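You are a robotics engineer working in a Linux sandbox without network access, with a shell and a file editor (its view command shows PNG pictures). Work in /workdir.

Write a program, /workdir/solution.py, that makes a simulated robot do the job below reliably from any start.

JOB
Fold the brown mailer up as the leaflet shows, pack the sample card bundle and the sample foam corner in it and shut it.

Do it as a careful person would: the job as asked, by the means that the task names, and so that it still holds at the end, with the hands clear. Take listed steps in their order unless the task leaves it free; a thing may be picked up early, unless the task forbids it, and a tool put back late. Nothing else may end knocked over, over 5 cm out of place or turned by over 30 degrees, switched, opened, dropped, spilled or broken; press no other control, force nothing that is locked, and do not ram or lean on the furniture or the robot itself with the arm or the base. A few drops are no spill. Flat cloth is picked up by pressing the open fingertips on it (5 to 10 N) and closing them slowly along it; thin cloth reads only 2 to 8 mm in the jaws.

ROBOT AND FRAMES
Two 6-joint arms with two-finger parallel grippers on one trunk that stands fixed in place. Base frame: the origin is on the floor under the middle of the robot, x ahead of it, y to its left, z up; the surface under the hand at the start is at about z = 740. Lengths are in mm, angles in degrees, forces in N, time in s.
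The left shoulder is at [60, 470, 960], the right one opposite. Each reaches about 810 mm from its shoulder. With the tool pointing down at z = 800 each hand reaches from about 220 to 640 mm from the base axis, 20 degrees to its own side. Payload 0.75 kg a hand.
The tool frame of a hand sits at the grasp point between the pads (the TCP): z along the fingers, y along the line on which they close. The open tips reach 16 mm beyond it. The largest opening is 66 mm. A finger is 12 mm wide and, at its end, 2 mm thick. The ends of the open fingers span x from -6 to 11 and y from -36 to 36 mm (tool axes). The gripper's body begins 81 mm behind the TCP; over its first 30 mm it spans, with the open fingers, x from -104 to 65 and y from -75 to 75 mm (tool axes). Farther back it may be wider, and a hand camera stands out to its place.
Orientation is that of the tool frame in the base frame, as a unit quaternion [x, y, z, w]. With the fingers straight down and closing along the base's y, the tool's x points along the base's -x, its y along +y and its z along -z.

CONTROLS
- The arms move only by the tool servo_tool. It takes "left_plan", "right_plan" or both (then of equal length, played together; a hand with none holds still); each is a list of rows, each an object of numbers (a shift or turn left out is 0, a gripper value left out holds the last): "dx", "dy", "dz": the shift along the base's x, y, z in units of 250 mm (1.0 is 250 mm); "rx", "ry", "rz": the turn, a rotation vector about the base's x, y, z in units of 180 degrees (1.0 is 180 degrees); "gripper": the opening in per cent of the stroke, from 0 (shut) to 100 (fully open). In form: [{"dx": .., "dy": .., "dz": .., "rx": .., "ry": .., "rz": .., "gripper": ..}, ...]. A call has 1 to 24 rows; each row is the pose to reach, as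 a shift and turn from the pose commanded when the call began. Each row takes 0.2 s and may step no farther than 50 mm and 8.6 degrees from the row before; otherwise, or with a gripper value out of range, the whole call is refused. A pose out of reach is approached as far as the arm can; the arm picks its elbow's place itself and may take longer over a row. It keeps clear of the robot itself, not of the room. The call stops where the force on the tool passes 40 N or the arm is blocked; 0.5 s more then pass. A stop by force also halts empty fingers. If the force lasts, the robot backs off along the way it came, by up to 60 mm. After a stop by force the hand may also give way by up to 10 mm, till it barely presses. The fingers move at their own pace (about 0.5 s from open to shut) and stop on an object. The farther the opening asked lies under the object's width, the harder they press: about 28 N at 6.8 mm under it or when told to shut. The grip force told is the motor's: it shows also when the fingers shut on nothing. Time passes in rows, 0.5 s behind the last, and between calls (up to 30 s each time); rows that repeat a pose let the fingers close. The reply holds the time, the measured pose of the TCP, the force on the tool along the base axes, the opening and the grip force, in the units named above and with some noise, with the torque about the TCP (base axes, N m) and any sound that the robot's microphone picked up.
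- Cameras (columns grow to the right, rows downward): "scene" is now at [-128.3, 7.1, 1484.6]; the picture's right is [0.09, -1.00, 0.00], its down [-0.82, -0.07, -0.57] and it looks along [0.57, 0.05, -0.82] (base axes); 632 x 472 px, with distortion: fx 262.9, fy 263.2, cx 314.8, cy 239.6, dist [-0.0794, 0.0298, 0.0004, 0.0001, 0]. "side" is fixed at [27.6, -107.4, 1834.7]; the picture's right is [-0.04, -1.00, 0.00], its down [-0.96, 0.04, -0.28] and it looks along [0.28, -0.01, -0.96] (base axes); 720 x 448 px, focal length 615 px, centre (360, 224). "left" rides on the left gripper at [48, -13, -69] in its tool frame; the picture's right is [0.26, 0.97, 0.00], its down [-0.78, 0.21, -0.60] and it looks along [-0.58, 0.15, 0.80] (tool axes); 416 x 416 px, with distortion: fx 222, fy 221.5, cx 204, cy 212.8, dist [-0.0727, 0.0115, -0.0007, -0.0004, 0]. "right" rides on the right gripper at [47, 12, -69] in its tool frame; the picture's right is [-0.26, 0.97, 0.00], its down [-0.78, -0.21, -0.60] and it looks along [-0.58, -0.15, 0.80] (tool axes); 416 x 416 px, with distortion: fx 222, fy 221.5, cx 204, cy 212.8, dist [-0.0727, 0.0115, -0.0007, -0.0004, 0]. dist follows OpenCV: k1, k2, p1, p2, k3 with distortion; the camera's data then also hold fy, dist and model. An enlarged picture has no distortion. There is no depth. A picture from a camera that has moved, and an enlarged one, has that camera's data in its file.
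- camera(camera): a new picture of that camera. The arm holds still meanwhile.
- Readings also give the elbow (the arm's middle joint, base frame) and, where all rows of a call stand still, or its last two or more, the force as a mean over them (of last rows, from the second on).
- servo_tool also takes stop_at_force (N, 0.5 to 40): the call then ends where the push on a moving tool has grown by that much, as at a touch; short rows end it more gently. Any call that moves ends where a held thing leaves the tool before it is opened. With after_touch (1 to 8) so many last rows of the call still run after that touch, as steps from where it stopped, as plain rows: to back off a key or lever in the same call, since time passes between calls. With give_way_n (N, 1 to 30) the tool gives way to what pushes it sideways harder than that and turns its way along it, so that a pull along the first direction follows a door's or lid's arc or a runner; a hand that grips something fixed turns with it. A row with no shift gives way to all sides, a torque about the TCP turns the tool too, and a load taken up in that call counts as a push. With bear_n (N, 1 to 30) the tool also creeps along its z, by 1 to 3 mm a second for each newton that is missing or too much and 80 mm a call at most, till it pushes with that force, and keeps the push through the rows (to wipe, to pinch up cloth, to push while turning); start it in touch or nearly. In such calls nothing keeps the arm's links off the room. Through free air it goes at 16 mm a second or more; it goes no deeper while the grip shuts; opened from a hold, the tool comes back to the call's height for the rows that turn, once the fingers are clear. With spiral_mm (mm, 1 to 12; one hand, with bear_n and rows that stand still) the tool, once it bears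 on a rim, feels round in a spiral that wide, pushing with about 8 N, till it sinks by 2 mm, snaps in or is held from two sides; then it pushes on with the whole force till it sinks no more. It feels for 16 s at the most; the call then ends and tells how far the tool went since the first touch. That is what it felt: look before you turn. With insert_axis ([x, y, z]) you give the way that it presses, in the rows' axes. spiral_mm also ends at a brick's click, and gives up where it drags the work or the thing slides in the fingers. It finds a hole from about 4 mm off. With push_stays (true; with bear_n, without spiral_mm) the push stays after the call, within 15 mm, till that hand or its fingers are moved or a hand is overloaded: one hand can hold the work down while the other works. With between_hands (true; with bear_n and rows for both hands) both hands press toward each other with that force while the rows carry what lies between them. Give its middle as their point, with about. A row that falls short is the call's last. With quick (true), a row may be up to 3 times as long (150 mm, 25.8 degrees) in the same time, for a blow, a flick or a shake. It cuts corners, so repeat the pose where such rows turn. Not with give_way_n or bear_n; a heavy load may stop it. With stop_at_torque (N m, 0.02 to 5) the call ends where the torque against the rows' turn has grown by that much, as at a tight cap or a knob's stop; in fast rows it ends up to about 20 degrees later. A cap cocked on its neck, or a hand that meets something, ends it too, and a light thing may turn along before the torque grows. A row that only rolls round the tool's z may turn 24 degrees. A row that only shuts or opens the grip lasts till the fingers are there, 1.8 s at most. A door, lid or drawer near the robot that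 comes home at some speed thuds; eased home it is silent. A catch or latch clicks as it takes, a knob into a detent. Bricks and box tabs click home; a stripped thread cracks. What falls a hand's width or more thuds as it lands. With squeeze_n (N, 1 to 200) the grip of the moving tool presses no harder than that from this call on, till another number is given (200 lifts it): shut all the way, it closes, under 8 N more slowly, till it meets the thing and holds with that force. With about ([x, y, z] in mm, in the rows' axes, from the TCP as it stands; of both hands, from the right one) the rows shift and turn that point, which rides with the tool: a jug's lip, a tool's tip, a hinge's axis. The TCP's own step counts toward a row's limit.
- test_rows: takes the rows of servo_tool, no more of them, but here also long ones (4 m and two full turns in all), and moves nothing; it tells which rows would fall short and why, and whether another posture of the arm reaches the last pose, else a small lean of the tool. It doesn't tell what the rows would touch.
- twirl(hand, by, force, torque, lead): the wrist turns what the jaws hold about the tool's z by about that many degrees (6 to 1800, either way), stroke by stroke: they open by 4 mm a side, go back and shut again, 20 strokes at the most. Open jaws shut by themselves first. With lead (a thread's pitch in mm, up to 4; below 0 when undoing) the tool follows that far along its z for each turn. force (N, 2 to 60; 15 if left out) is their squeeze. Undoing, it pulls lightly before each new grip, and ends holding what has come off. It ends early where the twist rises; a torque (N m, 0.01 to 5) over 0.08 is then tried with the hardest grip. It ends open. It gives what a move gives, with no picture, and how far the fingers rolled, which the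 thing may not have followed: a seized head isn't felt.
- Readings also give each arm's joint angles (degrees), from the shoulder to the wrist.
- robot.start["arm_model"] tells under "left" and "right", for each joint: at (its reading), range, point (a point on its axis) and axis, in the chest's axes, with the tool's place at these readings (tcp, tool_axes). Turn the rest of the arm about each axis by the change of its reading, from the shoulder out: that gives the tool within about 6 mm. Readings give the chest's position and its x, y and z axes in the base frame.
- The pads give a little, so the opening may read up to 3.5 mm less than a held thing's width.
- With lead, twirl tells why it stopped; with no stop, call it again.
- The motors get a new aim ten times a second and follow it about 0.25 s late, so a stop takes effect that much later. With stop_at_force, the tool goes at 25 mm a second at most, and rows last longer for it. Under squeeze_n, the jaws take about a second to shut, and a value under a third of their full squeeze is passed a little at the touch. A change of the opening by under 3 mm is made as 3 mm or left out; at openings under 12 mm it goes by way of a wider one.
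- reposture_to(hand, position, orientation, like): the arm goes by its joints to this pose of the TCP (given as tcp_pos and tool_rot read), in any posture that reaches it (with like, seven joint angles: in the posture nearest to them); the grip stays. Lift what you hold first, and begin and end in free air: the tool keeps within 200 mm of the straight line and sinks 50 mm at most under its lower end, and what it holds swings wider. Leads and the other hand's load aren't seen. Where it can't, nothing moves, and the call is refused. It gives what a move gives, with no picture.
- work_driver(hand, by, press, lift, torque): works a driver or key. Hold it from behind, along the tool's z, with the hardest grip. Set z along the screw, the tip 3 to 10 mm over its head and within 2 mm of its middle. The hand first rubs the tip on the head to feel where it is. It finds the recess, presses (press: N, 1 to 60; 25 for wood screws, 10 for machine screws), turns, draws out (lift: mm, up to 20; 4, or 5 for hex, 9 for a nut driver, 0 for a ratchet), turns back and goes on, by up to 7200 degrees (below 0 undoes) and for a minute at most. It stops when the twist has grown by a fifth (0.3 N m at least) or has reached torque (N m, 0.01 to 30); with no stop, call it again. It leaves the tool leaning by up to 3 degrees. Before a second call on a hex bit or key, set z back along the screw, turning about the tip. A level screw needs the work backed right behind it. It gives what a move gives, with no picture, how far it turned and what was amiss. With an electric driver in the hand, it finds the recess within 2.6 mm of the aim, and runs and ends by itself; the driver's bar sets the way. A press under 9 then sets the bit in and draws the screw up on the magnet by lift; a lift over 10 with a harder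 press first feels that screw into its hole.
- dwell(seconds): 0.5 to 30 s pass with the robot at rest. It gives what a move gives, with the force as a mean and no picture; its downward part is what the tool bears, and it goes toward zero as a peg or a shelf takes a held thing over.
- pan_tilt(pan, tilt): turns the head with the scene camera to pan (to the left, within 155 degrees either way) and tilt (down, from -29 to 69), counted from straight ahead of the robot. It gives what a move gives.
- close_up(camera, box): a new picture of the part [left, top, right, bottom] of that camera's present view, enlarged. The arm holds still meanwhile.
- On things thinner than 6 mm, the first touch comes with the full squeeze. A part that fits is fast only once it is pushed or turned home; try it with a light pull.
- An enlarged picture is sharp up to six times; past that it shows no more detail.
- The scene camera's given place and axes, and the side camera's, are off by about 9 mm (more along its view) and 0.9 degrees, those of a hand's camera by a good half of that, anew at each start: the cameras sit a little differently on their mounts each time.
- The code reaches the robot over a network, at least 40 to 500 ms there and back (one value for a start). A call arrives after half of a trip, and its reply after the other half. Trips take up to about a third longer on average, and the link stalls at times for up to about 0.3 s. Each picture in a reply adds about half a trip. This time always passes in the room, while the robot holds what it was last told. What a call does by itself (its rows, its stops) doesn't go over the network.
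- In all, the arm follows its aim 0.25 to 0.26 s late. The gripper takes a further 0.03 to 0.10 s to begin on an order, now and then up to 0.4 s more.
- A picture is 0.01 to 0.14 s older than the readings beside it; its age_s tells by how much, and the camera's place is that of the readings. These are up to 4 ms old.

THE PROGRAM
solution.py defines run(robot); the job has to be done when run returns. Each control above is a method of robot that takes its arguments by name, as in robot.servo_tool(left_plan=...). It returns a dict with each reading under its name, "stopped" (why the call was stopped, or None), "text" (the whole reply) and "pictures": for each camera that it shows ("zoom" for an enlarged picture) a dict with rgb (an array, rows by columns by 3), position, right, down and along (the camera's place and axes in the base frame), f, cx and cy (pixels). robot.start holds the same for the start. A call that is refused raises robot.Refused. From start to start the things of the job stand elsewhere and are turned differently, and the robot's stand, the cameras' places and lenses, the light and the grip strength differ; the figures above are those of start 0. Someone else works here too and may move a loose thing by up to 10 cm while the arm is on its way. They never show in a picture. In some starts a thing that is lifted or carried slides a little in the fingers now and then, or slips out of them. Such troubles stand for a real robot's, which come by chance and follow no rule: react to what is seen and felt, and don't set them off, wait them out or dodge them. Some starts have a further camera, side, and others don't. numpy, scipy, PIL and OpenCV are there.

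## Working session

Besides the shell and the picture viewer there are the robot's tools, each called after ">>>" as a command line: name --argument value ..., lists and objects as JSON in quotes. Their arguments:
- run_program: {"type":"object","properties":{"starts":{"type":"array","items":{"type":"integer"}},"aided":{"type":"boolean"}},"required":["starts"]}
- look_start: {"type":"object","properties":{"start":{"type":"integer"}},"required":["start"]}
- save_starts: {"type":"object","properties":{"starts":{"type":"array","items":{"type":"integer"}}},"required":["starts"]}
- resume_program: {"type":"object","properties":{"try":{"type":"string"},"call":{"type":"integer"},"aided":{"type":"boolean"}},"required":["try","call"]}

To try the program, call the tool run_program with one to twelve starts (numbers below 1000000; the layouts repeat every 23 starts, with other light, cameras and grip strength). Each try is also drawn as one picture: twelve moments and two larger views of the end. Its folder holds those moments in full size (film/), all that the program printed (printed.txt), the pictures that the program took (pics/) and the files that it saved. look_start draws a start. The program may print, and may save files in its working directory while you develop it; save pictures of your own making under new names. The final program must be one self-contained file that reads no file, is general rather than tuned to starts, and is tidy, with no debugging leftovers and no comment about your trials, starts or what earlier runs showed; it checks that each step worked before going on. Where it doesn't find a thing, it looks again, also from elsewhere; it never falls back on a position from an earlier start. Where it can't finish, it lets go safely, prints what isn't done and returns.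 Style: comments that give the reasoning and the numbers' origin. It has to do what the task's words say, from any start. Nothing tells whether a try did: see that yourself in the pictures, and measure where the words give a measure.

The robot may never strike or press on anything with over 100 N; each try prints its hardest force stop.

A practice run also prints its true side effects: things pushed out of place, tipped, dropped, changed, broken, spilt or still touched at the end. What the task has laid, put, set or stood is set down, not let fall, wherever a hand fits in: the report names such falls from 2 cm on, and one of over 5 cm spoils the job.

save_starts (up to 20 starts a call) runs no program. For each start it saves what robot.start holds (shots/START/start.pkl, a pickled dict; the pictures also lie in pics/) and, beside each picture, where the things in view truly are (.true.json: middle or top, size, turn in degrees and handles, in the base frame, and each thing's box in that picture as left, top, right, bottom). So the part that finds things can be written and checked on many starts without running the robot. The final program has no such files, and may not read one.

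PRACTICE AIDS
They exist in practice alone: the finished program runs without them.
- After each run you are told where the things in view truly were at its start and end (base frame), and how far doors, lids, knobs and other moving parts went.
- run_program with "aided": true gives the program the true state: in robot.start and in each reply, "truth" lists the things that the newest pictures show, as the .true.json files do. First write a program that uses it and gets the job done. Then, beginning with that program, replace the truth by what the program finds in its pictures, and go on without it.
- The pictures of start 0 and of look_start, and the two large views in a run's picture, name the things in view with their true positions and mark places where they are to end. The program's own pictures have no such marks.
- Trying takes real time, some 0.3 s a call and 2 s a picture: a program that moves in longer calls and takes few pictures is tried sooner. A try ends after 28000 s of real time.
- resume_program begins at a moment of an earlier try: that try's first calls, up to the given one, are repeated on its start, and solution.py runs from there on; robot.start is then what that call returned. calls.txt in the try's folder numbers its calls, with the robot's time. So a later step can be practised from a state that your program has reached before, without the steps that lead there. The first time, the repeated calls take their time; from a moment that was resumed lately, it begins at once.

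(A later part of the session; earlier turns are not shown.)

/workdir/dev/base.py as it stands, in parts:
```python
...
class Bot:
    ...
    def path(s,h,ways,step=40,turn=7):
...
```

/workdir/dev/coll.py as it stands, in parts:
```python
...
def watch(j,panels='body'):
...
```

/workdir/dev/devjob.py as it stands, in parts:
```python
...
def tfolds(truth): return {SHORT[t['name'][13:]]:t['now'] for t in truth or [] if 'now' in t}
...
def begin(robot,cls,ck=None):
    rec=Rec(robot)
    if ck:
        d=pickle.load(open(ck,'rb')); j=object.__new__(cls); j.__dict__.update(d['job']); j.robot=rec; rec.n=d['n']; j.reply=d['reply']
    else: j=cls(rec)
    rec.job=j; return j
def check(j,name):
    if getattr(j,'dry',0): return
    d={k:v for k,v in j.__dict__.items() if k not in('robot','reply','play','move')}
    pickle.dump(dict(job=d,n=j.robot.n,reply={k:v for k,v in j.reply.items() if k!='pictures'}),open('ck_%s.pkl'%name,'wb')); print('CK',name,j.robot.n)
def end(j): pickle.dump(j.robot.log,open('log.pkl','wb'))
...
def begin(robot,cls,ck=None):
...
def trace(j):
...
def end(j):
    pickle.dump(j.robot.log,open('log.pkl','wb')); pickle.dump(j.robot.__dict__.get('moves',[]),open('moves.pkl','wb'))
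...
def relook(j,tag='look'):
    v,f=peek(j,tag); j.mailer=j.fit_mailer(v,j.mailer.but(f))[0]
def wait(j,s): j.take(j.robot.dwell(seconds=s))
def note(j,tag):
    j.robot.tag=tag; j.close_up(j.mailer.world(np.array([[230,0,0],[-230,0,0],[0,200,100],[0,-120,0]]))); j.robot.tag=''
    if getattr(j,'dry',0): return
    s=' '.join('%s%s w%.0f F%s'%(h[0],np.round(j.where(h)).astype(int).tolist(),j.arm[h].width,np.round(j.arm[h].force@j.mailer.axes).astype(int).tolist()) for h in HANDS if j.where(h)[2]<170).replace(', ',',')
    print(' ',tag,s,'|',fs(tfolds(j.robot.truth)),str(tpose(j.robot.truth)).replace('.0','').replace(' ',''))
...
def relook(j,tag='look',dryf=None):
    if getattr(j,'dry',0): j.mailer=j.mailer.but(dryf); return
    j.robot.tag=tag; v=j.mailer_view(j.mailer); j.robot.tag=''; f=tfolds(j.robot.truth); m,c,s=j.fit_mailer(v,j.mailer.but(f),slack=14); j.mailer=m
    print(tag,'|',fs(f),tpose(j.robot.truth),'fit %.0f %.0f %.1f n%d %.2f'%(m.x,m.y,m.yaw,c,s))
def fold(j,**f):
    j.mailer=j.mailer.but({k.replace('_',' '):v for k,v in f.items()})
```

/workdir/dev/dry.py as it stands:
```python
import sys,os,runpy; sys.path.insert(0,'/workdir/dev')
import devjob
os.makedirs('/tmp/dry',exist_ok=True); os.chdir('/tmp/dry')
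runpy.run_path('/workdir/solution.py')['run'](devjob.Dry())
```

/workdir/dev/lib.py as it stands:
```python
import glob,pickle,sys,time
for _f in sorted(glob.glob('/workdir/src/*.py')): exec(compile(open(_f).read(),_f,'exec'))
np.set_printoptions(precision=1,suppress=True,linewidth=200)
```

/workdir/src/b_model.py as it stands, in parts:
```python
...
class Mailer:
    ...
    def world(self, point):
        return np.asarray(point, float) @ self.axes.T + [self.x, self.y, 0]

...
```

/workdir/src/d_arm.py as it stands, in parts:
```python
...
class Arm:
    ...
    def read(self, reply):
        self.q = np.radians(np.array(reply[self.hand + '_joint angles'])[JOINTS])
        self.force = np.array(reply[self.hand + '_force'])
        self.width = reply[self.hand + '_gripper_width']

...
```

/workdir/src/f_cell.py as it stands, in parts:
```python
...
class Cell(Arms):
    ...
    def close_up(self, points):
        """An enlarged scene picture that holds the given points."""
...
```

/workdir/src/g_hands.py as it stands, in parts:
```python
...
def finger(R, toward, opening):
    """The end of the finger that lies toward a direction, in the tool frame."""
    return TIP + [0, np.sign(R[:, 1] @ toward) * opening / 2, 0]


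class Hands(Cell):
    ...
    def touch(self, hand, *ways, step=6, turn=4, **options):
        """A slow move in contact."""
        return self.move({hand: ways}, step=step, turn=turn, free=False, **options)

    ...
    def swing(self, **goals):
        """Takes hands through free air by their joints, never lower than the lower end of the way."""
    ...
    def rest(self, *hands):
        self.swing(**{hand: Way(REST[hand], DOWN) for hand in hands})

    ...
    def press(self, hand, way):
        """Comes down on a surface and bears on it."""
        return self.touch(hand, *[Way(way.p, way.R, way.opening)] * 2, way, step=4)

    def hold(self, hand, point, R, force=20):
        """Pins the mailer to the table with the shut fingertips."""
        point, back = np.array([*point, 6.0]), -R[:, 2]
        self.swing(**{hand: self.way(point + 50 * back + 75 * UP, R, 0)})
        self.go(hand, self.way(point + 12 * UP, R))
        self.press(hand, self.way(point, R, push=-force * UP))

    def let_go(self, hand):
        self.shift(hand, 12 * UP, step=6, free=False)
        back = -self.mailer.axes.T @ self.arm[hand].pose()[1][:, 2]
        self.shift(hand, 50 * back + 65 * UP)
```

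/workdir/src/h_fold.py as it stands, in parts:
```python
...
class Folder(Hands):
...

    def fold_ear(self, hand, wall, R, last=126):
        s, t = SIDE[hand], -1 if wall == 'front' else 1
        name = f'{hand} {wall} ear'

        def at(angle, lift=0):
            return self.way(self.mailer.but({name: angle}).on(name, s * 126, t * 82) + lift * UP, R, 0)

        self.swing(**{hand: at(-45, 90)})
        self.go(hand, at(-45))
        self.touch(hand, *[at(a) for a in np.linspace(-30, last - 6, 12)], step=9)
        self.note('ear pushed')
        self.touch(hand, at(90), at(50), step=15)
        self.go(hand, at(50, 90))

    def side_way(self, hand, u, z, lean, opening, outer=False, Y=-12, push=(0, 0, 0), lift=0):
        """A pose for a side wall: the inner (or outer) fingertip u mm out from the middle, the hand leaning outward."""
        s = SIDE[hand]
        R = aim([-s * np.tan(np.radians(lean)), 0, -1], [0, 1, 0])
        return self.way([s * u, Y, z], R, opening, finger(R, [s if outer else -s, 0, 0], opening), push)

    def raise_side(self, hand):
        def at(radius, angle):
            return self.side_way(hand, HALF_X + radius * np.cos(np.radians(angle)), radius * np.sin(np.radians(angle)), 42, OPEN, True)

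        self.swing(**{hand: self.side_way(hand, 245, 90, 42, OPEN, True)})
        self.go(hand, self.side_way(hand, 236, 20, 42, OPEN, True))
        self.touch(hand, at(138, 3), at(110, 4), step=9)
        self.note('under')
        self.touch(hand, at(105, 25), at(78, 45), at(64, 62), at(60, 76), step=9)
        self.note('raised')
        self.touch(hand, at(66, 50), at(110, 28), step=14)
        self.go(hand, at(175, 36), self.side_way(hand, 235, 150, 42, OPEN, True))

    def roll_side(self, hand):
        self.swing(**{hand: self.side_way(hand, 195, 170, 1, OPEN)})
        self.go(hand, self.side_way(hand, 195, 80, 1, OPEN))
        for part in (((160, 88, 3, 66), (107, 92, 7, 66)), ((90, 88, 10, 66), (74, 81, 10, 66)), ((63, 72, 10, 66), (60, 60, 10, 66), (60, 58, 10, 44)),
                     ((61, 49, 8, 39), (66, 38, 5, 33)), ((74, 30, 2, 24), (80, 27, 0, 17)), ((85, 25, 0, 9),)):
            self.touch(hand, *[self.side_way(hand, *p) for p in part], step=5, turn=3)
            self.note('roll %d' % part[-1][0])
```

>>> resume_program --try "034_start12" --call 78 --aided true

```text
start 12: the program ran to its end; ended at 289 s after 56 calls; force stops 2, the hardest at 41 N; side effects: sample box is still touched; picture: runs/036_start12/film.png
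truly, at the start (base frame, mm): brown mailer middle [387.0, 130.0, 741.0], turned -88.0 degrees; sample card bundle middle [391.0, 453.0, 748.0], turned 55.0 degrees; brown mailer inside top [391.0, 130.0, 743.0], turned -88.0 degrees; sample foam corner middle [531.0, -172.0, 748.0], turned 33.0 degrees; brown mailer right wall top middle [391.0, -30.0, 741.0], turned to 0.0 degrees (shut 90.0, open 0.0); brown mailer right inner wall middle [392.0, -64.0, 741.0], turned to 0.0 degrees (shut 90.0, open 0.0); brown mailer right outer wall middle [391.0, 5.0, 741.0], turned to -0.0 degrees (shut 90.0, open 0.0); brown mailer right front ear middle [304.0, 13.0, 741.0], turned to -0.0 degrees (shut 90.0, open 0.0); brown mailer right back ear middle [477.0, 18.0, 741.0], turned to 0.0 degrees (shut 90.0, open 0.0); brown mailer front wall middle [300.0, 128.0, 741.0], turned to 0.0 degrees (shut 90.0, open 0.0); brown mailer back wall middle [475.0, 132.0, 741.0], turned to -0.0 degrees (shut 90.0, open 0.0); brown mailer left wall top middle [383.0, 290.0, 741.0], turned to 0.0 degrees (shut 90.0, open 0.0); brown mailer left outer wall middle [384.0, 255.0, 741.0], turned to -0.0 degrees (shut 90.0, open 0.0); brown mailer left inner wall middle [382.0, 324.0, 741.0], turned to 0.0 degrees (shut 90.0, open 0.0); brown mailer left front ear middle [298.0, 243.0, 741.0], turned to -0.0 degrees (shut 90.0, open 0.0); brown mailer right lid wing middle [565.0, 30.0, 741.0], turned to 0.0 degrees (shut 90.0, open 0.0)
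truly, at the end (base frame, mm): brown mailer middle [372.0, 120.0, 741.0], turned -100.0 degrees; sample card bundle middle [391.0, 453.0, 748.0], turned 55.0 degrees; brown mailer inside top [376.0, 119.0, 743.0], turned -100.0 degrees; sample foam corner middle [531.0, -172.0, 748.0], turned 33.0 degrees; brown mailer right outer wall middle [350.0, -3.0, 742.0], turned to 0.7 degrees (shut 90.0, open 0.0); brown mailer front wall middle [308.0, 132.0, 771.0], turned to 73.1 degrees (shut 90.0, open 0.0); brown mailer right front ear middle [287.0, 19.0, 770.0], turned to -1.3 degrees (shut 90.0, open 0.0); brown mailer back wall middle [459.0, 104.0, 742.0], turned to 0.0 degrees (shut 90.0, open 0.0); brown mailer right back ear middle [437.0, -9.0, 742.0], turned to 1.4 degrees (shut 90.0, open 0.0); brown mailer right wall top middle [344.0, -37.0, 742.0], turned to 0.0 degrees (shut 90.0, open 0.0); brown mailer right inner wall middle [337.0, -71.0, 743.0], turned to 0.0 degrees (shut 90.0, open 0.0); brown mailer left outer wall middle [395.0, 243.0, 742.0], turned to 0.1 degrees (shut 90.0, open 0.0); brown mailer left front ear middle [333.0, 243.0, 772.0], turned to 11.1 degrees (shut 90.0, open 0.0); brown mailer lid middle [544.0, 89.0, 742.0], turned to -0.0 degrees (shut 90.0, open 0.0); brown mailer right lid wing middle [525.0, -15.0, 742.0], turned to 1.4 degrees (shut 90.0, open 0.0); brown mailer left back ear middle [478.0, 217.0, 742.0], turned to 0.3 degrees (shut 90.0, open 0.0)
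truly, parts that move: brown mailer right wall top turns from 90 (shut) to 0 (open) degrees: 0 at the start, 0 to 0 on the way, 0 at the end; brown mailer right inner wall turns from 90 (shut) to 0 (open) degrees: 0 at the start, 0 to 0 on the way, 0 at the end; brown mailer right outer wall turns from 90 (shut) to 0 (open) degrees: -0 at the start, -0 to 2.2 on the way, 0.7 at the end; brown mailer right front ear turns from 90 (shut) to 0 (open) degrees: -0 at the start, -1.5 to 0.1 on the way, -1.3 at the end; brown mailer right back ear turns from 90 (shut) to 0 (open) degrees: 0 at the start, 0 to 1.8 on the way, 1.4 at the end; brown mailer front wall turns from 90 (shut) to 0 (open) degrees: 0 at the start, 0 to 135.7 on the way, 73.1 at the end; brown mailer back wall turns from 90 (shut) to 0 (open) degrees: -0 at the start, -0.3 to 0.5 on the way, 0 at the end; brown mailer left wall top turns from 90 (shut) to 0 (open) degrees: 0 at the start, -0.7 to 5.5 on the way, 1.3 at the end
  shut 33 l[-34,-92,8] w44 F[-5,-3,22] | front=23 li=24 [387,128,-89,0]
STOP 86 stopped in row 3 (left hand): the force on the tool passed its limit at 40 N (the readings are from after the stop); the commanded pose is now the measured one
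  over l[-31,-89,16] w40 F[0,1,0] | front=22 li=24 [395,126,-89,0]
STOP 88 stopped in row 3 (left hand): the force on the tool passed its limit at 41 N (the readings are from after the stop); the commanded pose is now the measured one
look | front=15 li=24 [395.0, 126.0, -89.0, 0] fit 399 125 -89.5 n294 0.85
  shut 28 l[-32,-92,7] w44 F[-3,-3,22] | front=22 li=24 [393,126,-89,0]
  over l[-30,-76,36] w34 F[-6,-1,38] | front=53 li=24 [407,125,-92,0]
look | front=45 li=24 [405.0, 124.0, -92.0, 0] fit 409 123 -92.2 n261 0.77
  shut 29 l[-38,-93,32] w15 F[-4,-2,16] | front=50 li=24 [401,125,-92,0]
STOP 114 stopped in row 12 (left hand): the held thing left the tool; the commanded pose is now the measured one
  over l[-35,-96,13] w5 F[-1,-1,16] | front=135 li=24 [353,126,-92,0]
look | front=73 li=24 [359.0, 126.0, -93.0, 0] fit 364 125 -93.1 n250 0.82
CK front 121
   ! press:69 touch:26 r d405:right front ear=3;
  held r[45,5,4] w0 F[1,1,26] | front=73 [359,126,-93,0]
  ear pushed l[-90,-31,37] w0 F[-21,-13,14] r[49,11,5] w0 F[8,0,32] | front=107 lfe=27 li=24 lo=-7 lt=5 rbe=2 ro=2 [372,120,-100,2]
look | front=73 lfe=11 [372.0, 120.0, -100.0, 0] fit 376 119 -100.6 n234 0.84
CK ear 134
```

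```bash
cd /workdir && python3 - <<'EOF'
s=open('src/h_fold.py').read()
a=s.index("    def fold_ear"); b=s.index("    def side_way")
s=s[:a]+'''    def fold_ear(self, hand, wall, last=124):
        s, t = SIDE[hand], -1 if wall == 'front' else 1
        R = aim([-s * 0.78, 0, -1], [0, 0, -1])

        def at(angle, z, radius=46, opening=24):
            a = np.radians(angle)
            point = [s * (90 + radius * np.cos(a)), t * (60 - radius * np.sin(a)), z]
            return self.way(point, R, opening, finger(R, [0, t, 0], opening))

        self.swing(**{hand: at(-20, 100, 90, 40)})
        self.go(hand, at(-20, 25, 80, 40), at(-20, 11, 50, 40), step=20)
        self.touch(hand, at(0, 11, opening=30), at(20, 12), at(40, 15), step=6)
        self.note('ear 40')
        self.touch(hand, *[at(a, 24, 42, 12) for a in np.linspace(60, last - 10, 5)], step=7)
        self.note('ear pushed')
        self.touch(hand, at(90, 26, 44, 12), at(50, 30, 50, 12), step=15)
        self.go(hand, at(40, 110, 80, 12))

'''+s[b:]
open('src/h_fold.py','w').write(s)
EOF
cat > solution.py <<'EOF'
import sys; sys.path.insert(0,'/workdir/dev')
from devjob import *
from coll import *
def run(robot):
    j=begin(robot,Folder,'/workdir/runs/036_start12/ck_front.pkl')
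    try:
        trace(j); watch(j); h='left'; s=-1
        j.hold("right",(45,15),aim([-0.6,0.1,-1],[0,1,0]),24); j.note('held')
        j.fold_ear(h,'front'); j.rest(h); relook(j,dryf={'left front ear':70}); check(j,'ear')
        if j.mailer.folds['left front ear']<50: return
        j.raise_side(h); j.note('let go'); fold(j,left_outer=48); check(j,'raise')
        fold(j,left_outer=90,left_top=90,left_inner=90)
        j.roll_side(h); check(j,'roll')
        j.touch(h,j.side_way(h,75,27,0,30)); j.go(h,j.side_way(h,75,130,0,30)); j.note('free')
    finally: end(j)
EOF
python3 dev/dry.py | tail | cut -c1-200
```

```text
(no output)
```

>>> resume_program --try "036_start12" --call 121 --aided true

```text
start 12: the program ran to its end; ended at 365 s after 46 calls; force stops 2, the hardest at 41 N; side effects: sample box is still touched; picture: runs/037_start12/film.png
truly, at the start (base frame, mm): brown mailer middle [387.0, 130.0, 741.0], turned -88.0 degrees; sample card bundle middle [391.0, 453.0, 748.0], turned 55.0 degrees; brown mailer inside top [391.0, 130.0, 743.0], turned -88.0 degrees; sample foam corner middle [531.0, -172.0, 748.0], turned 33.0 degrees; brown mailer right wall top middle [391.0, -30.0, 741.0], turned to 0.0 degrees (shut 90.0, open 0.0); brown mailer right inner wall middle [392.0, -64.0, 741.0], turned to 0.0 degrees (shut 90.0, open 0.0); brown mailer right outer wall middle [391.0, 5.0, 741.0], turned to -0.0 degrees (shut 90.0, open 0.0); brown mailer right front ear middle [304.0, 13.0, 741.0], turned to -0.0 degrees (shut 90.0, open 0.0); brown mailer right back ear middle [477.0, 18.0, 741.0], turned to 0.0 degrees (shut 90.0, open 0.0); brown mailer front wall middle [300.0, 128.0, 741.0], turned to 0.0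 degrees (shut 90.0, open 0.0); brown mailer back wall middle [475.0, 132.0, 741.0], turned to -0.0 degrees (shut 90.0, open 0.0); brown mailer left wall top middle [383.0, 290.0, 741.0], turned to 0.0 degrees (shut 90.0, open 0.0); brown mailer left outer wall middle [384.0, 255.0, 741.0], turned to -0.0 degrees (shut 90.0, open 0.0); brown mailer left inner wall middle [382.0, 324.0, 741.0], turned to 0.0 degrees (shut 90.0, open 0.0); brown mailer left front ear middle [298.0, 243.0, 741.0], turned to -0.0 degrees (shut 90.0, open 0.0); brown mailer right lid wing middle [565.0, 30.0, 741.0], turned to 0.0 degrees (shut 90.0, open 0.0)
truly, at the end (base frame, mm): brown mailer middle [359.0, 125.0, 741.0], turned -93.0 degrees; sample card bundle middle [391.0, 453.0, 748.0], turned 55.0 degrees; brown mailer inside top [363.0, 125.0, 743.0], turned -93.0 degrees; sample foam corner middle [531.0, -172.0, 748.0], turned 33.0 degrees; brown mailer right outer wall middle [353.0, 0.0, 741.0], turned to 0.0 degrees (shut 90.0, open 0.0); brown mailer back wall middle [447.0, 121.0, 741.0], turned to 0.0 degrees (shut 90.0, open 0.0); brown mailer front wall middle [292.0, 129.0, 771.0], turned to 69.1 degrees (shut 90.0, open 0.0); brown mailer right back ear middle [440.0, 6.0, 742.0], turned to 0.0 degrees (shut 90.0, open 0.0); brown mailer right front ear middle [285.0, 14.0, 769.0], turned to -1.3 degrees (shut 90.0, open 0.0); brown mailer right wall top middle [351.0, -34.0, 741.0], turned to -0.0 degrees (shut 90.0, open 0.0); brown mailer left front ear middle [318.0, 230.0, 777.0], turned to 59.9 degrees (shut 90.0, open 0.0); brown mailer left inner wall middle [368.0, 300.0, 777.0], turned to 59.7 degrees (shut 90.0, open 0.0); brown mailer right inner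 wall middle [349.0, -69.0, 742.0], turned to 0.0 degrees (shut 90.0, open 0.0); brown mailer left outer wall middle [366.0, 250.0, 745.0], turned to 5.7 degrees (shut 90.0, open 0.0); brown mailer left wall top middle [367.0, 285.0, 748.0], turned to 1.4 degrees (shut 90.0, open 0.0); brown mailer lid middle [533.0, 116.0, 741.0], turned to -0.0 degrees (shut 90.0, open 0.0)
truly, parts that move: brown mailer right wall top turns from 90 (shut) to 0 (open) degrees: 0 at the start, 0 to 0 on the way, -0 at the end; brown mailer right inner wall turns from 90 (shut) to 0 (open) degrees: 0 at the start, 0 to 0 on the way, 0 at the end; brown mailer right outer wall turns from 90 (shut) to 0 (open) degrees: -0 at the start, -0 to 0.1 on the way, 0 at the end; brown mailer right front ear turns from 90 (shut) to 0 (open) degrees: -0 at the start, -1.5 to 0.1 on the way, -1.3 at the end; brown mailer right back ear turns from 90 (shut) to 0 (open) degrees: 0 at the start, 0 to 0 on the way, 0 at the end; brown mailer front wall turns from 90 (shut) to 0 (open) degrees: 0 at the start, 0 to 135.7 on the way, 69.1 at the end; brown mailer back wall turns from 90 (shut) to 0 (open) degrees: -0 at the start, -0.3 to 0.5 on the way, 0 at the end; brown mailer left wall top turns from 90 (shut) to 0 (open) degrees: 0 at the start, -0.7 to 12 on the way, 1.4 at the end
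   ! press:69 touch:26 r d405:right front ear=3;
  held r[45,15,4] w0 F[-2,3,28] | front=73 [359,125,-93,0]
  ear 40 l[-125,-18,19] w24 F[0,-2,1] r[45,15,4] w0 F[-2,2,29] | front=77 lfe=48 li=24 [359,125,-93,0]
  ear pushed l[-74,-12,28] w12 F[-1,-1,0] r[45,15,4] w0 F[-1,2,28] | front=70 lfe=115 li=24 [359,125,-93,0]
look | front=70 lfe=60 [359.0, 125.0, -93.0, 0] fit 363 124 -93.1 n241 0.85
CK ear 138
  under l[-179,-11,34] w66 F[-1,2,-1] r[45,15,4] w0 F[-2,1,28] | front=70 lfe=60 li=25 [359,125,-93,0]
  raised l[-86,-8,87] w66 F[-6,-5,9] r[45,15,4] w0 F[-5,3,26] | front=67 lfe=71 li=111 lo=19 lt=12 [359,125,-93,0]
  let go r[45,15,4] w0 F[-1,3,28] | front=69 lfe=60 li=60 lo=6 [359,125,-93,0]
CK raise 148
  roll 107 l[-137,-10,93] w66 F[-1,-2,0] r[45,15,4] w0 F[0,3,28] | front=69 lfe=60 li=60 lo=6 [359,125,-93,0]
  roll 74 l[-106,-10,79] w66 F[-1,-1,1] r[45,15,4] w0 F[-2,1,28] | front=69 lfe=60 li=60 lo=6 [359,125,-93,0]
  roll 60 l[-82,-10,58] w44 F[-1,-2,0] r[45,15,4] w0 F[-2,0,29] | front=69 lfe=60 li=60 lo=6 [359,125,-93,0]
  roll 66 l[-82,-9,41] w33 F[-1,-2,1] r[45,15,4] w0 F[-1,1,29] | front=69 lfe=60 li=60 lo=6 [359,125,-93,0]
  roll 80 l[-88,-10,31] w17 F[-2,-2,0] r[45,15,4] w0 F[0,1,29] | front=69 lfe=60 li=60 lo=6 [359,125,-93,0]
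  roll 85 l[-91,-10,28] w8 F[0,0,1] r[45,15,4] w0 F[-1,1,28] | front=69 lfe=60 li=60 lo=6 [359,125,-93,0]
CK roll 164
  free l[-91,-8,134] w30 F[-1,-1,-1] r[45,15,4] w0 F[-1,2,29] | front=69 lfe=60 li=60 lo=6 [359,125,-93,0]
```

```bash
cd /workdir && python3 - <<'EOF'
s=open('src/h_fold.py').read()
a=s.index("    def raise_side"); b=s.index("    def roll_side")
s=s[:a]+'''    def raise_side(self, hand):
        def at(radius, angle, opening=OPEN):
            return self.side_way(hand, HALF_X + radius * np.cos(np.radians(angle)), radius * np.sin(np.radians(angle)), 44, opening, True, Y=0)

        self.swing(**{hand: at(175, 31, 40)})
        self.go(hand, at(145, 8, 40))
        self.touch(hand, at(138, 2, 40), at(79, 3, 40), step=9)
        self.note('under')
        for part in ((at(70, 15, 40), at(58, 28, 46)), (at(52, 45, 60),), (at(52, 62), at(54, 76))):
            self.touch(hand, *part, step=6)
            self.note('raised')
        self.touch(hand, at(60, 50), at(110, 28), step=14)
        self.go(hand, at(175, 36), at(205, 46))

'''+s[b:]
open('src/h_fold.py','w').write(s)
EOF
cat > solution.py <<'EOF'
import sys; sys.path.insert(0,'/workdir/dev')
from devjob import *
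from coll import *
def run(robot):
    j=begin(robot,Folder,'/workdir/runs/037_start12/ck_ear.pkl')
    try:
        trace(j); watch(j); h='left'; s=-1
        j.raise_side(h); relook(j); check(j,'raise')
        if not getattr(j,'dry',0) and j.mailer.folds['left outer']<25: return
        fold(j,left_outer=90,left_top=90,left_inner=90)
        j.roll_side(h); check(j,'roll')
        j.touch(h,j.side_way(h,75,27,0,30)); j.go(h,j.side_way(h,75,130,0,30)); j.note('free')
    finally: end(j)
EOF
python3 dev/dry.py | tail | cut -c1-200
```

```text
(no output)
```

>>> resume_program --try "037_start12" --call 138 --aided true

```text
start 12: the program ran to its end; ended at 373 s after 34 calls; force stops 0; side effects: sample box is still touched; picture: runs/038_start12/film.png
truly, at the start (base frame, mm): brown mailer middle [387.0, 130.0, 741.0], turned -88.0 degrees; sample card bundle middle [391.0, 453.0, 748.0], turned 55.0 degrees; brown mailer inside top [391.0, 130.0, 743.0], turned -88.0 degrees; sample foam corner middle [531.0, -172.0, 748.0], turned 33.0 degrees; brown mailer right wall top middle [391.0, -30.0, 741.0], turned to 0.0 degrees (shut 90.0, open 0.0); brown mailer right inner wall middle [392.0, -64.0, 741.0], turned to 0.0 degrees (shut 90.0, open 0.0); brown mailer right outer wall middle [391.0, 5.0, 741.0], turned to -0.0 degrees (shut 90.0, open 0.0); brown mailer right front ear middle [304.0, 13.0, 741.0], turned to -0.0 degrees (shut 90.0, open 0.0); brown mailer right back ear middle [477.0, 18.0, 741.0], turned to 0.0 degrees (shut 90.0, open 0.0); brown mailer front wall middle [300.0, 128.0, 741.0], turned to 0.0 degrees (shut 90.0, open 0.0); brown mailer back wall middle [475.0, 132.0, 741.0], turned to -0.0 degrees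 (shut 90.0, open 0.0); brown mailer left wall top middle [383.0, 290.0, 741.0], turned to 0.0 degrees (shut 90.0, open 0.0); brown mailer left outer wall middle [384.0, 255.0, 741.0], turned to -0.0 degrees (shut 90.0, open 0.0); brown mailer left inner wall middle [382.0, 324.0, 741.0], turned to 0.0 degrees (shut 90.0, open 0.0); brown mailer left front ear middle [298.0, 243.0, 741.0], turned to -0.0 degrees (shut 90.0, open 0.0); brown mailer right lid wing middle [565.0, 30.0, 741.0], turned to 0.0 degrees (shut 90.0, open 0.0)
truly, at the end (base frame, mm): brown mailer middle [359.0, 126.0, 741.0], turned -93.0 degrees; sample card bundle middle [391.0, 453.0, 748.0], turned 55.0 degrees; brown mailer inside top [363.0, 125.0, 743.0], turned -93.0 degrees; sample foam corner middle [531.0, -172.0, 748.0], turned 33.0 degrees; brown mailer left inner wall middle [365.0, 246.0, 820.0], turned to 65.8 degrees (shut 90.0, open 0.0); brown mailer right outer wall middle [353.0, 1.0, 742.0], turned to 0.0 degrees (shut 90.0, open 0.0); brown mailer back wall middle [447.0, 121.0, 742.0], turned to 0.0 degrees (shut 90.0, open 0.0); brown mailer front wall middle [289.0, 129.0, 769.0], turned to 62.8 degrees (shut 90.0, open 0.0); brown mailer right back ear middle [440.0, 6.0, 742.0], turned to 0.0 degrees (shut 90.0, open 0.0); brown mailer right front ear middle [283.0, 15.0, 768.0], turned to -1.3 degrees (shut 90.0, open 0.0); brown mailer left wall top middle [366.0, 262.0, 792.0], turned to 10.5 degrees (shut 90.0, open 0.0); brown mailer right wall top middle [351.0, -34.0, 742.0], turned to -0.0 degrees (shut 90.0, open 0.0); brown mailer left front ear middle [315.0, 228.0, 779.0], turned to 65.6 degrees (shut 90.0, open 0.0); brown mailer left outer wall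 middle [365.0, 240.0, 765.0], turned to 49.1 degrees (shut 90.0, open 0.0); brown mailer right inner wall middle [349.0, -68.0, 742.0], turned to 0.0 degrees (shut 90.0, open 0.0); brown mailer lid middle [533.0, 117.0, 741.0], turned to -0.0 degrees (shut 90.0, open 0.0)
truly, parts that move: brown mailer right wall top turns from 90 (shut) to 0 (open) degrees: 0 at the start, 0 to 0 on the way, -0 at the end; brown mailer right inner wall turns from 90 (shut) to 0 (open) degrees: 0 at the start, 0 to 0 on the way, 0 at the end; brown mailer right outer wall turns from 90 (shut) to 0 (open) degrees: -0 at the start, -0 to -0 on the way, 0 at the end; brown mailer right front ear turns from 90 (shut) to 0 (open) degrees: -0 at the start, -1.4 to -0 on the way, -1.3 at the end; brown mailer right back ear turns from 90 (shut) to 0 (open) degrees: 0 at the start, 0 to 0 on the way, 0 at the end; brown mailer front wall turns from 90 (shut) to 0 (open) degrees: 0 at the start, 0 to 77.1 on the way, 62.8 at the end; brown mailer back wall turns from 90 (shut) to 0 (open) degrees: -0 at the start, -0 to -0 on the way, 0 at the end; brown mailer left wall top turns from 90 (shut) to 0 (open) degrees: 0 at the start, -0.7 to 24.2 on the way, 10.5 at the end
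  under l[-157,1,22] w40 F[-1,-2,1] r[45,15,4] w0 F[-2,1,29] | front=70 lfe=60 li=34 lo=2 lt=3 [359,125,-93,0]
  raised l[-129,5,47] w46 F[-2,-1,-2] r[45,15,4] w0 F[-1,1,28] | front=70 lfe=60 li=27 lo=32 lt=2 [359,125,-93,0]
  raised l[-112,5,61] w60 F[-2,1,-2] r[45,15,4] w0 F[-1,1,29] | front=65 lfe=64 li=27 lo=45 [359,125,-93,0]
  raised l[-85,4,79] w66 F[-2,0,-3] r[45,15,4] w0 F[-2,1,29] | front=62 lfe=82 li=27 lo=75 [359,125,-93,0]
look | front=62 lfe=60 li=27 lo=36 [359.0, 125.0, -93.0, 0] fit 364 125 -93.3 n221 0.83
CK raise 152
  roll 107 l[-139,-8,92] w66 F[-2,-2,2] r[45,15,4] w0 F[-2,3,29] | front=62 lfe=76 li=46 lo=66 lt=8 [359,125,-93,0]
  roll 74 l[-106,-8,81] w66 F[-3,-2,2] r[45,15,4] w0 F[-2,1,27] | front=62 lfe=85 li=58 lo=82 lt=12 [359,125,-93,0]
  roll 60 l[-82,-8,59] w44 F[-2,-1,2] r[45,15,4] w0 F[-1,2,29] | front=62 lfe=89 li=97 lo=89 lt=11 [359,125,-93,0]
  roll 66 l[-78,-7,46] w33 F[2,0,4] r[45,15,4] w0 F[-3,1,29] | front=62 lfe=90 li=118 lo=90 lt=14 [359,125,-93,0]
  roll 80 l[-79,-7,44] w29 F[-3,-6,18] r[45,15,4] w0 F[-5,4,24] | front=62 lfe=90 li=116 lo=90 lt=22 [359,125,-93,0]
  roll 85 l[-79,-7,44] w29 F[1,-5,27] r[45,15,4] w0 F[-6,3,25] | front=63 lfe=90 li=114 lo=90 lt=24 [359,125,-93,0]
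CK roll 168
STOP 170 stopped in row 3 (left hand): the held thing left the tool; the commanded pose is now the measured one
  free l[-93,-8,132] w30 F[0,0,-1] r[45,14,5] w0 F[0,1,3] | front=63 lfe=66 li=66 lo=49 lt=10 [359,126,-93,0]
```

```bash
cd /workdir && cat > solution.py <<'EOF'
import sys; sys.path.insert(0,'/workdir/dev')
from devjob import *
from coll import *
def run(robot):
    j=begin(robot,Folder,'/workdir/runs/038_start12/ck_raise.pkl')
    try:
        trace(j); watch(j); h='left'; s=-1
        j.let_go('right'); R=aim([-0.3,0,-1],[-1,0,0])
        j.swing(right=j.way([85,-72,130],R,60)); j.go('right',j.way([55,-72,30],R,60))
        j.touch('right',j.way([55,-57,20],R,20),j.way([55,-56.6,12],R,6)); j.press('right',j.way([55,-56.6,5],R,6,push=-16*UP)); j.touch('right',j.way([55,-56.6,5],R,2,push=-16*UP))
        fold(j,front=90); j.note('upright'); check(j,'up')
        fold(j,left_outer=90,left_top=90,left_inner=90)
        j.roll_side(h); check(j,'roll')
        j.touch(h,j.side_way(h,75,27,0,30)); j.go(h,j.side_way(h,75,130,0,30)); j.note('free')
    finally: end(j)
EOF
python3 dev/dry.py | tail | cut -c1-200
```

```text
(no output)
```

>>> resume_program --try "038_start12" --call 152 --aided true

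```text
start 12: the program ran to its end; ended at 401 s after 30 calls; force stops 0; side effects: sample box is still touched; sample box front is still touched; picture: runs/039_start12/film.png
truly, at the start (base frame, mm): brown mailer middle [387.0, 130.0, 741.0], turned -88.0 degrees; sample card bundle middle [391.0, 453.0, 748.0], turned 55.0 degrees; brown mailer inside top [391.0, 130.0, 743.0], turned -88.0 degrees; sample foam corner middle [531.0, -172.0, 748.0], turned 33.0 degrees; brown mailer right wall top middle [391.0, -30.0, 741.0], turned to 0.0 degrees (shut 90.0, open 0.0); brown mailer right inner wall middle [392.0, -64.0, 741.0], turned to 0.0 degrees (shut 90.0, open 0.0); brown mailer right outer wall middle [391.0, 5.0, 741.0], turned to -0.0 degrees (shut 90.0, open 0.0); brown mailer right front ear middle [304.0, 13.0, 741.0], turned to -0.0 degrees (shut 90.0, open 0.0); brown mailer right back ear middle [477.0, 18.0, 741.0], turned to 0.0 degrees (shut 90.0, open 0.0); brown mailer front wall middle [300.0, 128.0, 741.0], turned to 0.0 degrees (shut 90.0, open 0.0); brown mailer back wall middle [475.0, 132.0, 741.0], turned to -0.0 degrees (shut 90.0, open 0.0); brown mailer left wall top middle [383.0, 290.0, 741.0], turned to 0.0 degrees (shut 90.0, open 0.0); brown mailer left outer wall middle [384.0, 255.0, 741.0], turned to -0.0 degrees (shut 90.0, open 0.0); brown mailer left inner wall middle [382.0, 324.0, 741.0], turned to 0.0 degrees (shut 90.0, open 0.0); brown mailer left front ear middle [298.0, 243.0, 741.0], turned to -0.0 degrees (shut 90.0, open 0.0); brown mailer right lid wing middle [565.0, 30.0, 741.0], turned to 0.0 degrees (shut 90.0, open 0.0)
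truly, at the end (base frame, mm): brown mailer middle [361.0, 121.0, 741.0], turned -92.0 degrees; sample card bundle middle [391.0, 453.0, 748.0], turned 55.0 degrees; brown mailer inside top [365.0, 121.0, 743.0], turned -92.0 degrees; sample foam corner middle [531.0, -172.0, 748.0], turned 33.0 degrees; brown mailer right front ear middle [299.0, 9.0, 772.0], turned to -1.3 degrees (shut 90.0, open 0.0); brown mailer front wall middle [304.0, 124.0, 773.0], turned to 88.9 degrees (shut 90.0, open 0.0); brown mailer right outer wall middle [356.0, -4.0, 742.0], turned to 0.0 degrees (shut 90.0, open 0.0); brown mailer right wall top middle [355.0, -38.0, 742.0], turned to -0.0 degrees (shut 90.0, open 0.0); brown mailer left front ear middle [326.0, 230.0, 772.0], turned to 45.7 degrees (shut 90.0, open 0.0); brown mailer right inner wall middle [353.0, -73.0, 742.0], turned to 0.0 degrees (shut 90.0, open 0.0); brown mailer left outer wall middle [366.0, 246.0, 744.0], turned to 4.9 degrees (shut 90.0, open 0.0); brown mailer right back ear middle [443.0, 3.0, 742.0], turned to 0.0 degrees (shut 90.0, open 0.0); brown mailer back wall middle [449.0, 118.0, 742.0], turned to -0.0 degrees (shut 90.0, open 0.0); brown mailer left wall top middle [367.0, 281.0, 747.0], turned to 0.9 degrees (shut 90.0, open 0.0); brown mailer left inner wall middle [369.0, 310.0, 764.0], turned to 26.2 degrees (shut 90.0, open 0.0); brown mailer left back ear middle [452.0, 233.0, 742.0], turned to 0.3 degrees (shut 90.0, open 0.0)
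truly, parts that move: brown mailer right wall top turns from 90 (shut) to 0 (open) degrees: 0 at the start, 0 to 0 on the way, -0 at the end; brown mailer right inner wall turns from 90 (shut) to 0 (open) degrees: 0 at the start, 0 to 0 on the way, 0 at the end; brown mailer right outer wall turns from 90 (shut) to 0 (open) degrees: -0 at the start, -0 to -0 on the way, 0 at the end; brown mailer right front ear turns from 90 (shut) to 0 (open) degrees: -0 at the start, -1.4 to -0 on the way, -1.3 at the end; brown mailer right back ear turns from 90 (shut) to 0 (open) degrees: 0 at the start, 0 to 0 on the way, 0 at the end; brown mailer front wall turns from 90 (shut) to 0 (open) degrees: 0 at the start, 0 to 89 on the way, 88.9 at the end; brown mailer back wall turns from 90 (shut) to 0 (open) degrees: -0 at the start, -0 to -0 on the way, -0 at the end; brown mailer left wall top turns from 90 (shut) to 0 (open) degrees: 0 at the start, -0.7 to 3.1 on the way, 0.9 at the end
STOP 161 stopped in row 1 (right hand): the held thing left the tool; the commanded pose is now the measured one
  upright r[55,-53,5] w2 F[-6,2,12] | front=88 lfe=61 li=26 lo=8 [362,122,-93,0]
CK up 163
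  roll 107 l[-137,-12,92] w66 F[0,-2,0] r[56,-54,5] w2 F[-5,1,11] | front=89 lfe=61 li=26 lo=8 [361,122,-92,0]
  roll 74 l[-104,-12,79] w66 F[0,-1,1] r[57,-54,5] w2 F[-5,1,12] | front=89 lfe=61 li=26 lo=8 [361,122,-92,0]
  roll 60 l[-81,-13,56] w44 F[-1,-1,0] r[57,-54,5] w2 F[-5,1,11] | front=89 lfe=61 li=26 lo=8 [361,121,-92,0]
  roll 66 l[-80,-10,42] w33 F[0,-2,4] r[57,-54,5] w2 F[-6,2,11] | front=89 lfe=61 li=26 lo=7 [361,121,-92,0]
  roll 80 l[-86,-10,32] w17 F[0,-1,2] r[57,-54,5] w2 F[-6,1,13] | front=89 lfe=57 li=26 lo=6 [361,121,-92,0]
  roll 85 l[-88,-11,29] w9 F[1,1,3] r[57,-54,5] w2 F[-5,1,13] | front=89 lfe=56 li=26 lo=6 [361,121,-92,0]
CK roll 179
  free l[-90,-10,133] w30 F[1,0,0] r[57,-54,5] w2 F[-5,1,12] | front=89 lfe=46 li=26 lo=5 [361,121,-92,0]
```

```bash
cd /workdir && cat > solution.py <<'EOF'
import sys; sys.path.insert(0,'/workdir/dev')
from devjob import *
from coll import *
def run(robot):
    j=begin(robot,Folder,'/workdir/runs/037_start12/ck_ear.pkl')
    try:
        trace(j); h='left'; s=-1; t=-1
        R = aim([-s * 0.78, 0, -1], [0, 0, -1])
        def at(angle, z=32, radius=42, opening=12):
            a = np.radians(angle)
            point = [s * (90 + radius * np.cos(a)), t * (60 - radius * np.sin(a)), z]
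            return j.way(point, R, opening, finger(R, [0, t, 0], opening))
        def st(tag):
            j.close_up(j.mailer.world(np.array([[-150,-100,0],[-20,20,60]]))); f=tfolds(j.robot.truth); print(tag,'%.1f'%f.get('left front ear',0),'(%.0f F%.0f)'%(f.get('front',0),np.linalg.norm(j.arm[h].force)),end='; ')
        j.swing(left=at(30,100,70)); j.go(h,at(30,32,50))
        for last,hold in ((120,0),(120,0),(120,0),(120,1),(120,4),(120,10),(135,0),(150,0),(165,0)):
            j.touch(h,*[at(a) for a in np.linspace(50,last,7)],step=9); st('push%d'%last)
            for k in range(hold): j.wait(30)
            if hold: st('held%d'%hold)
            j.touch(h,*[at(a) for a in np.linspace(last,40,6)],step=15); st('rest'); print()
    finally: end(j)
EOF
python3 dev/dry.py | tail -2 | cut -c1-200
```

```text
push150 0.0 (0 F0); rest 0.0 (0 F0); 
push165 0.0 (0 F0); rest 0.0 (0 F0); 
```

>>> resume_program --try "037_start12" --call 138 --aided true

```text
start 12: the program ran to its end; ended at 833 s after 57 calls; force stops 0; side effects: sample box is still touched; sample box left front ear is still touched; picture: runs/040_start12/film.png
truly, at the start (base frame, mm): brown mailer middle [387.0, 130.0, 741.0], turned -88.0 degrees; sample card bundle middle [391.0, 453.0, 748.0], turned 55.0 degrees; brown mailer inside top [391.0, 130.0, 743.0], turned -88.0 degrees; sample foam corner middle [531.0, -172.0, 748.0], turned 33.0 degrees; brown mailer right wall top middle [391.0, -30.0, 741.0], turned to 0.0 degrees (shut 90.0, open 0.0); brown mailer right inner wall middle [392.0, -64.0, 741.0], turned to 0.0 degrees (shut 90.0, open 0.0); brown mailer right outer wall middle [391.0, 5.0, 741.0], turned to -0.0 degrees (shut 90.0, open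 0.0); brown mailer right front ear middle [304.0, 13.0, 741.0], turned to -0.0 degrees (shut 90.0, open 0.0); brown mailer right back ear middle [477.0, 18.0, 741.0], turned to 0.0 degrees (shut 90.0, open 0.0); brown mailer front wall middle [300.0, 128.0, 741.0], turned to 0.0 degrees (shut 90.0, open 0.0); brown mailer back wall middle [475.0, 132.0, 741.0], turned to -0.0 degrees (shut 90.0, open 0.0); brown mailer left wall top middle [383.0, 290.0, 741.0], turned to 0.0 degrees (shut 90.0, open 0.0); brown mailer left outer wall middle [384.0, 255.0, 741.0], turned to -0.0 degrees (shut 90.0, open 0.0); brown mailer left inner wall middle [382.0, 324.0, 741.0], turned to 0.0 degrees (shut 90.0, open 0.0); brown mailer left front ear middle [298.0, 243.0, 741.0], turned to -0.0 degrees (shut 90.0, open 0.0); brown mailer right lid wing middle [565.0, 30.0, 741.0], turned to 0.0 degrees (shut 90.0, open 0.0)
truly, at the end (base frame, mm): brown mailer middle [359.0, 125.0, 741.0], turned -93.0 degrees; sample card bundle middle [391.0, 453.0, 748.0], turned 55.0 degrees; brown mailer inside top [363.0, 125.0, 743.0], turned -93.0 degrees; sample foam corner middle [531.0, -172.0, 748.0], turned 33.0 degrees; brown mailer left front ear middle [311.0, 234.0, 777.0], turned to 48.0 degrees (shut 90.0, open 0.0); brown mailer left outer wall middle [365.0, 250.0, 742.0], turned to 0.1 degrees (shut 90.0, open 0.0); brown mailer left wall top middle [367.0, 285.0, 742.0], turned to -0.6 degrees (shut 90.0, open 0.0); brown mailer left inner wall middle [369.0, 316.0, 754.0], turned to 24.0 degrees (shut 90.0, open 0.0); brown mailer right outer wall middle [352.0, 0.0, 741.0], turned to 0.0 degrees (shut 90.0, open 0.0); brown mailer back wall middle [447.0, 120.0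, 741.0], turned to 0.0 degrees (shut 90.0, open 0.0); brown mailer front wall middle [288.0, 129.0, 769.0], turned to 62.8 degrees (shut 90.0, open 0.0); brown mailer right back ear middle [439.0, 6.0, 742.0], turned to 0.0 degrees (shut 90.0, open 0.0); brown mailer right front ear middle [282.0, 14.0, 768.0], turned to -1.2 degrees (shut 90.0, open 0.0); brown mailer right wall top middle [350.0, -35.0, 741.0], turned to -0.0 degrees (shut 90.0, open 0.0); brown mailer left back ear middle [451.0, 235.0, 742.0], turned to 0.2 degrees (shut 90.0, open 0.0); brown mailer right inner wall middle [348.0, -69.0, 741.0], turned to 0.0 degrees (shut 90.0, open 0.0)
truly, parts that move: brown mailer right wall top turns from 90 (shut) to 0 (open) degrees: 0 at the start, 0 to 0 on the way, -0 at the end; brown mailer right inner wall turns from 90 (shut) to 0 (open) degrees: 0 at the start, 0 to 0 on the way, 0 at the end; brown mailer right outer wall turns from 90 (shut) to 0 (open) degrees: -0 at the start, -0 to -0 on the way, 0 at the end; brown mailer right front ear turns from 90 (shut) to 0 (open) degrees: -0 at the start, -1.4 to -0 on the way, -1.2 at the end; brown mailer right back ear turns from 90 (shut) to 0 (open) degrees: 0 at the start, 0 to 0 on the way, 0 at the end; brown mailer front wall turns from 90 (shut) to 0 (open) degrees: 0 at the start, 0 to 69.8 on the way, 62.8 at the end; brown mailer back wall turns from 90 (shut) to 0 (open) degrees: -0 at the start, -0 to -0 on the way, 0 at the end; brown mailer left wall top turns from 90 (shut) to 0 (open) degrees: 0 at the start, -0.7 to 0 on the way, -0.6 at the end
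push120 117.5 (66 F1); rest 47.6 (63 F2); 
push120 50.5 (63 F1); rest 44.9 (63 F2); 
push120 50.3 (63 F3); rest 45.9 (63 F2); 
push120 50.3 (63 F1); held1 50.3 (63 F1); rest 48.6 (63 F2); 
push120 50.3 (63 F1); held4 50.3 (63 F0); rest 49.9 (63 F2); 
push120 50.3 (63 F1); held10 50.3 (63 F1); rest 48.1 (63 F2); 
push135 50.3 (63 F1); rest 50.1 (63 F3); 
push150 50.3 (63 F3); rest 46.2 (63 F2); 
push165 50.5 (63 F2); rest 48.0 (63 F2);
```

```bash
cd /workdir && cat > solution.py <<'EOF'
import sys; sys.path.insert(0,'/workdir/dev')
from devjob import *
from coll import *
def run(robot):
    j=begin(robot,Folder,'/workdir/runs/037_start12/ck_ear.pkl')
    try:
        trace(j); h='left'; s=-1; t=-1; n='left front ear'
        R = aim([-s * 0.78, 0, -1], [0, 0, -1])
        def at(angle,up=0,r=124):
            return j.way(j.mailer.but({n:angle,'front':68}).on(n,s*r,t*72)+up*UP, R, 0)
        def st(tag):
            j.close_up(j.mailer.world(np.array([[-150,-100,0],[-20,20,60]]))); f=tfolds(j.robot.truth); print(tag,'%.1f'%f.get(n,0),'(%.0f F%.0f)'%(f.get('front',0),np.linalg.norm(j.arm[h].force)),end='; ')
        j.swing(left=at(15,90)); j.go(h,at(15))
        for last,hold in ((112,0),(112,0),(112,0),(112,1),(112,4),(112,10),(125,0),(140,0),(155,0)):
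            j.touch(h,*[at(a) for a in np.linspace(45,last,7)],step=9); st('push%d'%last)
            for k in range(hold): j.wait(30)
            if hold: st('held%d'%hold)
            j.touch(h,*[at(a) for a in np.linspace(last,30,6)],step=15); st('rest'); print()
    finally: end(j)
EOF
python3 dev/dry.py | tail -2 | cut -c1-200
```

```text
push140 0.0 (0 F0); rest 0.0 (0 F0); 
push155 0.0 (0 F0); rest 0.0 (0 F0); 
```

>>> resume_program --try "037_start12" --call 138 --aided true

```text
start 12: the program ran to its end; ended at 829 s after 57 calls; force stops 0; side effects: sample box is still touched; picture: runs/041_start12/film.png
truly, at the start (base frame, mm): brown mailer middle [387.0, 130.0, 741.0], turned -88.0 degrees; sample card bundle middle [391.0, 453.0, 748.0], turned 55.0 degrees; brown mailer inside top [391.0, 130.0, 743.0], turned -88.0 degrees; sample foam corner middle [531.0, -172.0, 748.0], turned 33.0 degrees; brown mailer right wall top middle [391.0, -30.0, 741.0], turned to 0.0 degrees (shut 90.0, open 0.0); brown mailer right inner wall middle [392.0, -64.0, 741.0], turned to 0.0 degrees (shut 90.0, open 0.0); brown mailer right outer wall middle [391.0, 5.0, 741.0], turned to -0.0 degrees (shut 90.0, open 0.0); brown mailer right front ear middle [304.0, 13.0, 741.0], turned to -0.0 degrees (shut 90.0, open 0.0); brown mailer right back ear middle [477.0, 18.0, 741.0], turned to 0.0 degrees (shut 90.0, open 0.0); brown mailer front wall middle [300.0, 128.0, 741.0], turned to 0.0 degrees (shut 90.0, open 0.0); brown mailer back wall middle [475.0, 132.0, 741.0], turned to -0.0 degrees (shut 90.0, open 0.0); brown mailer left wall top middle [383.0, 290.0, 741.0], turned to 0.0 degrees (shut 90.0, open 0.0); brown mailer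 left outer wall middle [384.0, 255.0, 741.0], turned to -0.0 degrees (shut 90.0, open 0.0); brown mailer left inner wall middle [382.0, 324.0, 741.0], turned to 0.0 degrees (shut 90.0, open 0.0); brown mailer left front ear middle [298.0, 243.0, 741.0], turned to -0.0 degrees (shut 90.0, open 0.0); brown mailer right lid wing middle [565.0, 30.0, 741.0], turned to 0.0 degrees (shut 90.0, open 0.0)
truly, at the end (base frame, mm): brown mailer middle [358.0, 125.0, 741.0], turned -93.0 degrees; sample card bundle middle [391.0, 453.0, 748.0], turned 55.0 degrees; brown mailer inside top [362.0, 125.0, 743.0], turned -93.0 degrees; sample foam corner middle [531.0, -172.0, 748.0], turned 33.0 degrees; brown mailer left front ear middle [316.0, 220.0, 779.0], turned to 83.1 degrees (shut 90.0, open 0.0); brown mailer left outer wall middle [365.0, 250.0, 742.0], turned to 0.1 degrees (shut 90.0, open 0.0); brown mailer left wall top middle [367.0, 285.0, 742.0], turned to -0.6 degrees (shut 90.0, open 0.0); brown mailer right outer wall middle [352.0, 0.0, 741.0], turned to 0.0 degrees (shut 90.0, open 0.0); brown mailer left inner wall middle [368.0, 316.0, 754.0], turned to 24.0 degrees (shut 90.0, open 0.0); brown mailer back wall middle [446.0, 120.0, 741.0], turned to 0.0 degrees (shut 90.0, open 0.0); brown mailer front wall middle [288.0, 128.0, 770.0], turned to 64.2 degrees (shut 90.0, open 0.0); brown mailer right back ear middle [439.0, 6.0, 742.0], turned to 0.0 degrees (shut 90.0, open 0.0); brown mailer right front ear middle [283.0, 14.0, 768.0], turned to -1.2 degrees (shut 90.0, open 0.0); brown mailer right wall top middle [350.0, -35.0, 741.0], turned to -0.0 degrees (shut 90.0, open 0.0); brown mailer left back ear middle [451.0, 235.0, 742.0], turned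 to 0.2 degrees (shut 90.0, open 0.0); brown mailer right inner wall middle [349.0, -69.0, 741.0], turned to 0.0 degrees (shut 90.0, open 0.0)
truly, parts that move: brown mailer right wall top turns from 90 (shut) to 0 (open) degrees: 0 at the start, 0 to 0 on the way, -0 at the end; brown mailer right inner wall turns from 90 (shut) to 0 (open) degrees: 0 at the start, 0 to 0 on the way, 0 at the end; brown mailer right outer wall turns from 90 (shut) to 0 (open) degrees: -0 at the start, -0 to -0 on the way, 0 at the end; brown mailer right front ear turns from 90 (shut) to 0 (open) degrees: -0 at the start, -1.4 to -0 on the way, -1.2 at the end; brown mailer right back ear turns from 90 (shut) to 0 (open) degrees: 0 at the start, 0 to 0 on the way, 0 at the end; brown mailer front wall turns from 90 (shut) to 0 (open) degrees: 0 at the start, 0 to 69.8 on the way, 64.2 at the end; brown mailer back wall turns from 90 (shut) to 0 (open) degrees: -0 at the start, -0 to -0 on the way, 0 at the end; brown mailer left wall top turns from 90 (shut) to 0 (open) degrees: 0 at the start, -0.7 to 0 on the way, -0.6 at the end
push112 115.4 (69 F2); rest 63.6 (69 F2); 
push112 115.6 (69 F2); rest 65.7 (69 F2); 
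push112 114.7 (69 F3); rest 66.4 (69 F2); 
push112 116.1 (69 F2); held1 117.8 (69 F1); rest 69.6 (69 F2); 
push112 115.0 (69 F2); held4 117.4 (69 F2); rest 69.6 (69 F2); 
push112 113.5 (69 F3); held10 116.9 (69 F1); rest 69.6 (69 F3); 
push125 124.1 (68 F1); rest 71.5 (68 F2); 
push140 136.5 (67 F2); rest 76.4 (66 F1); 
push155 149.7 (64 F2); rest 83.1 (64 F2);
```

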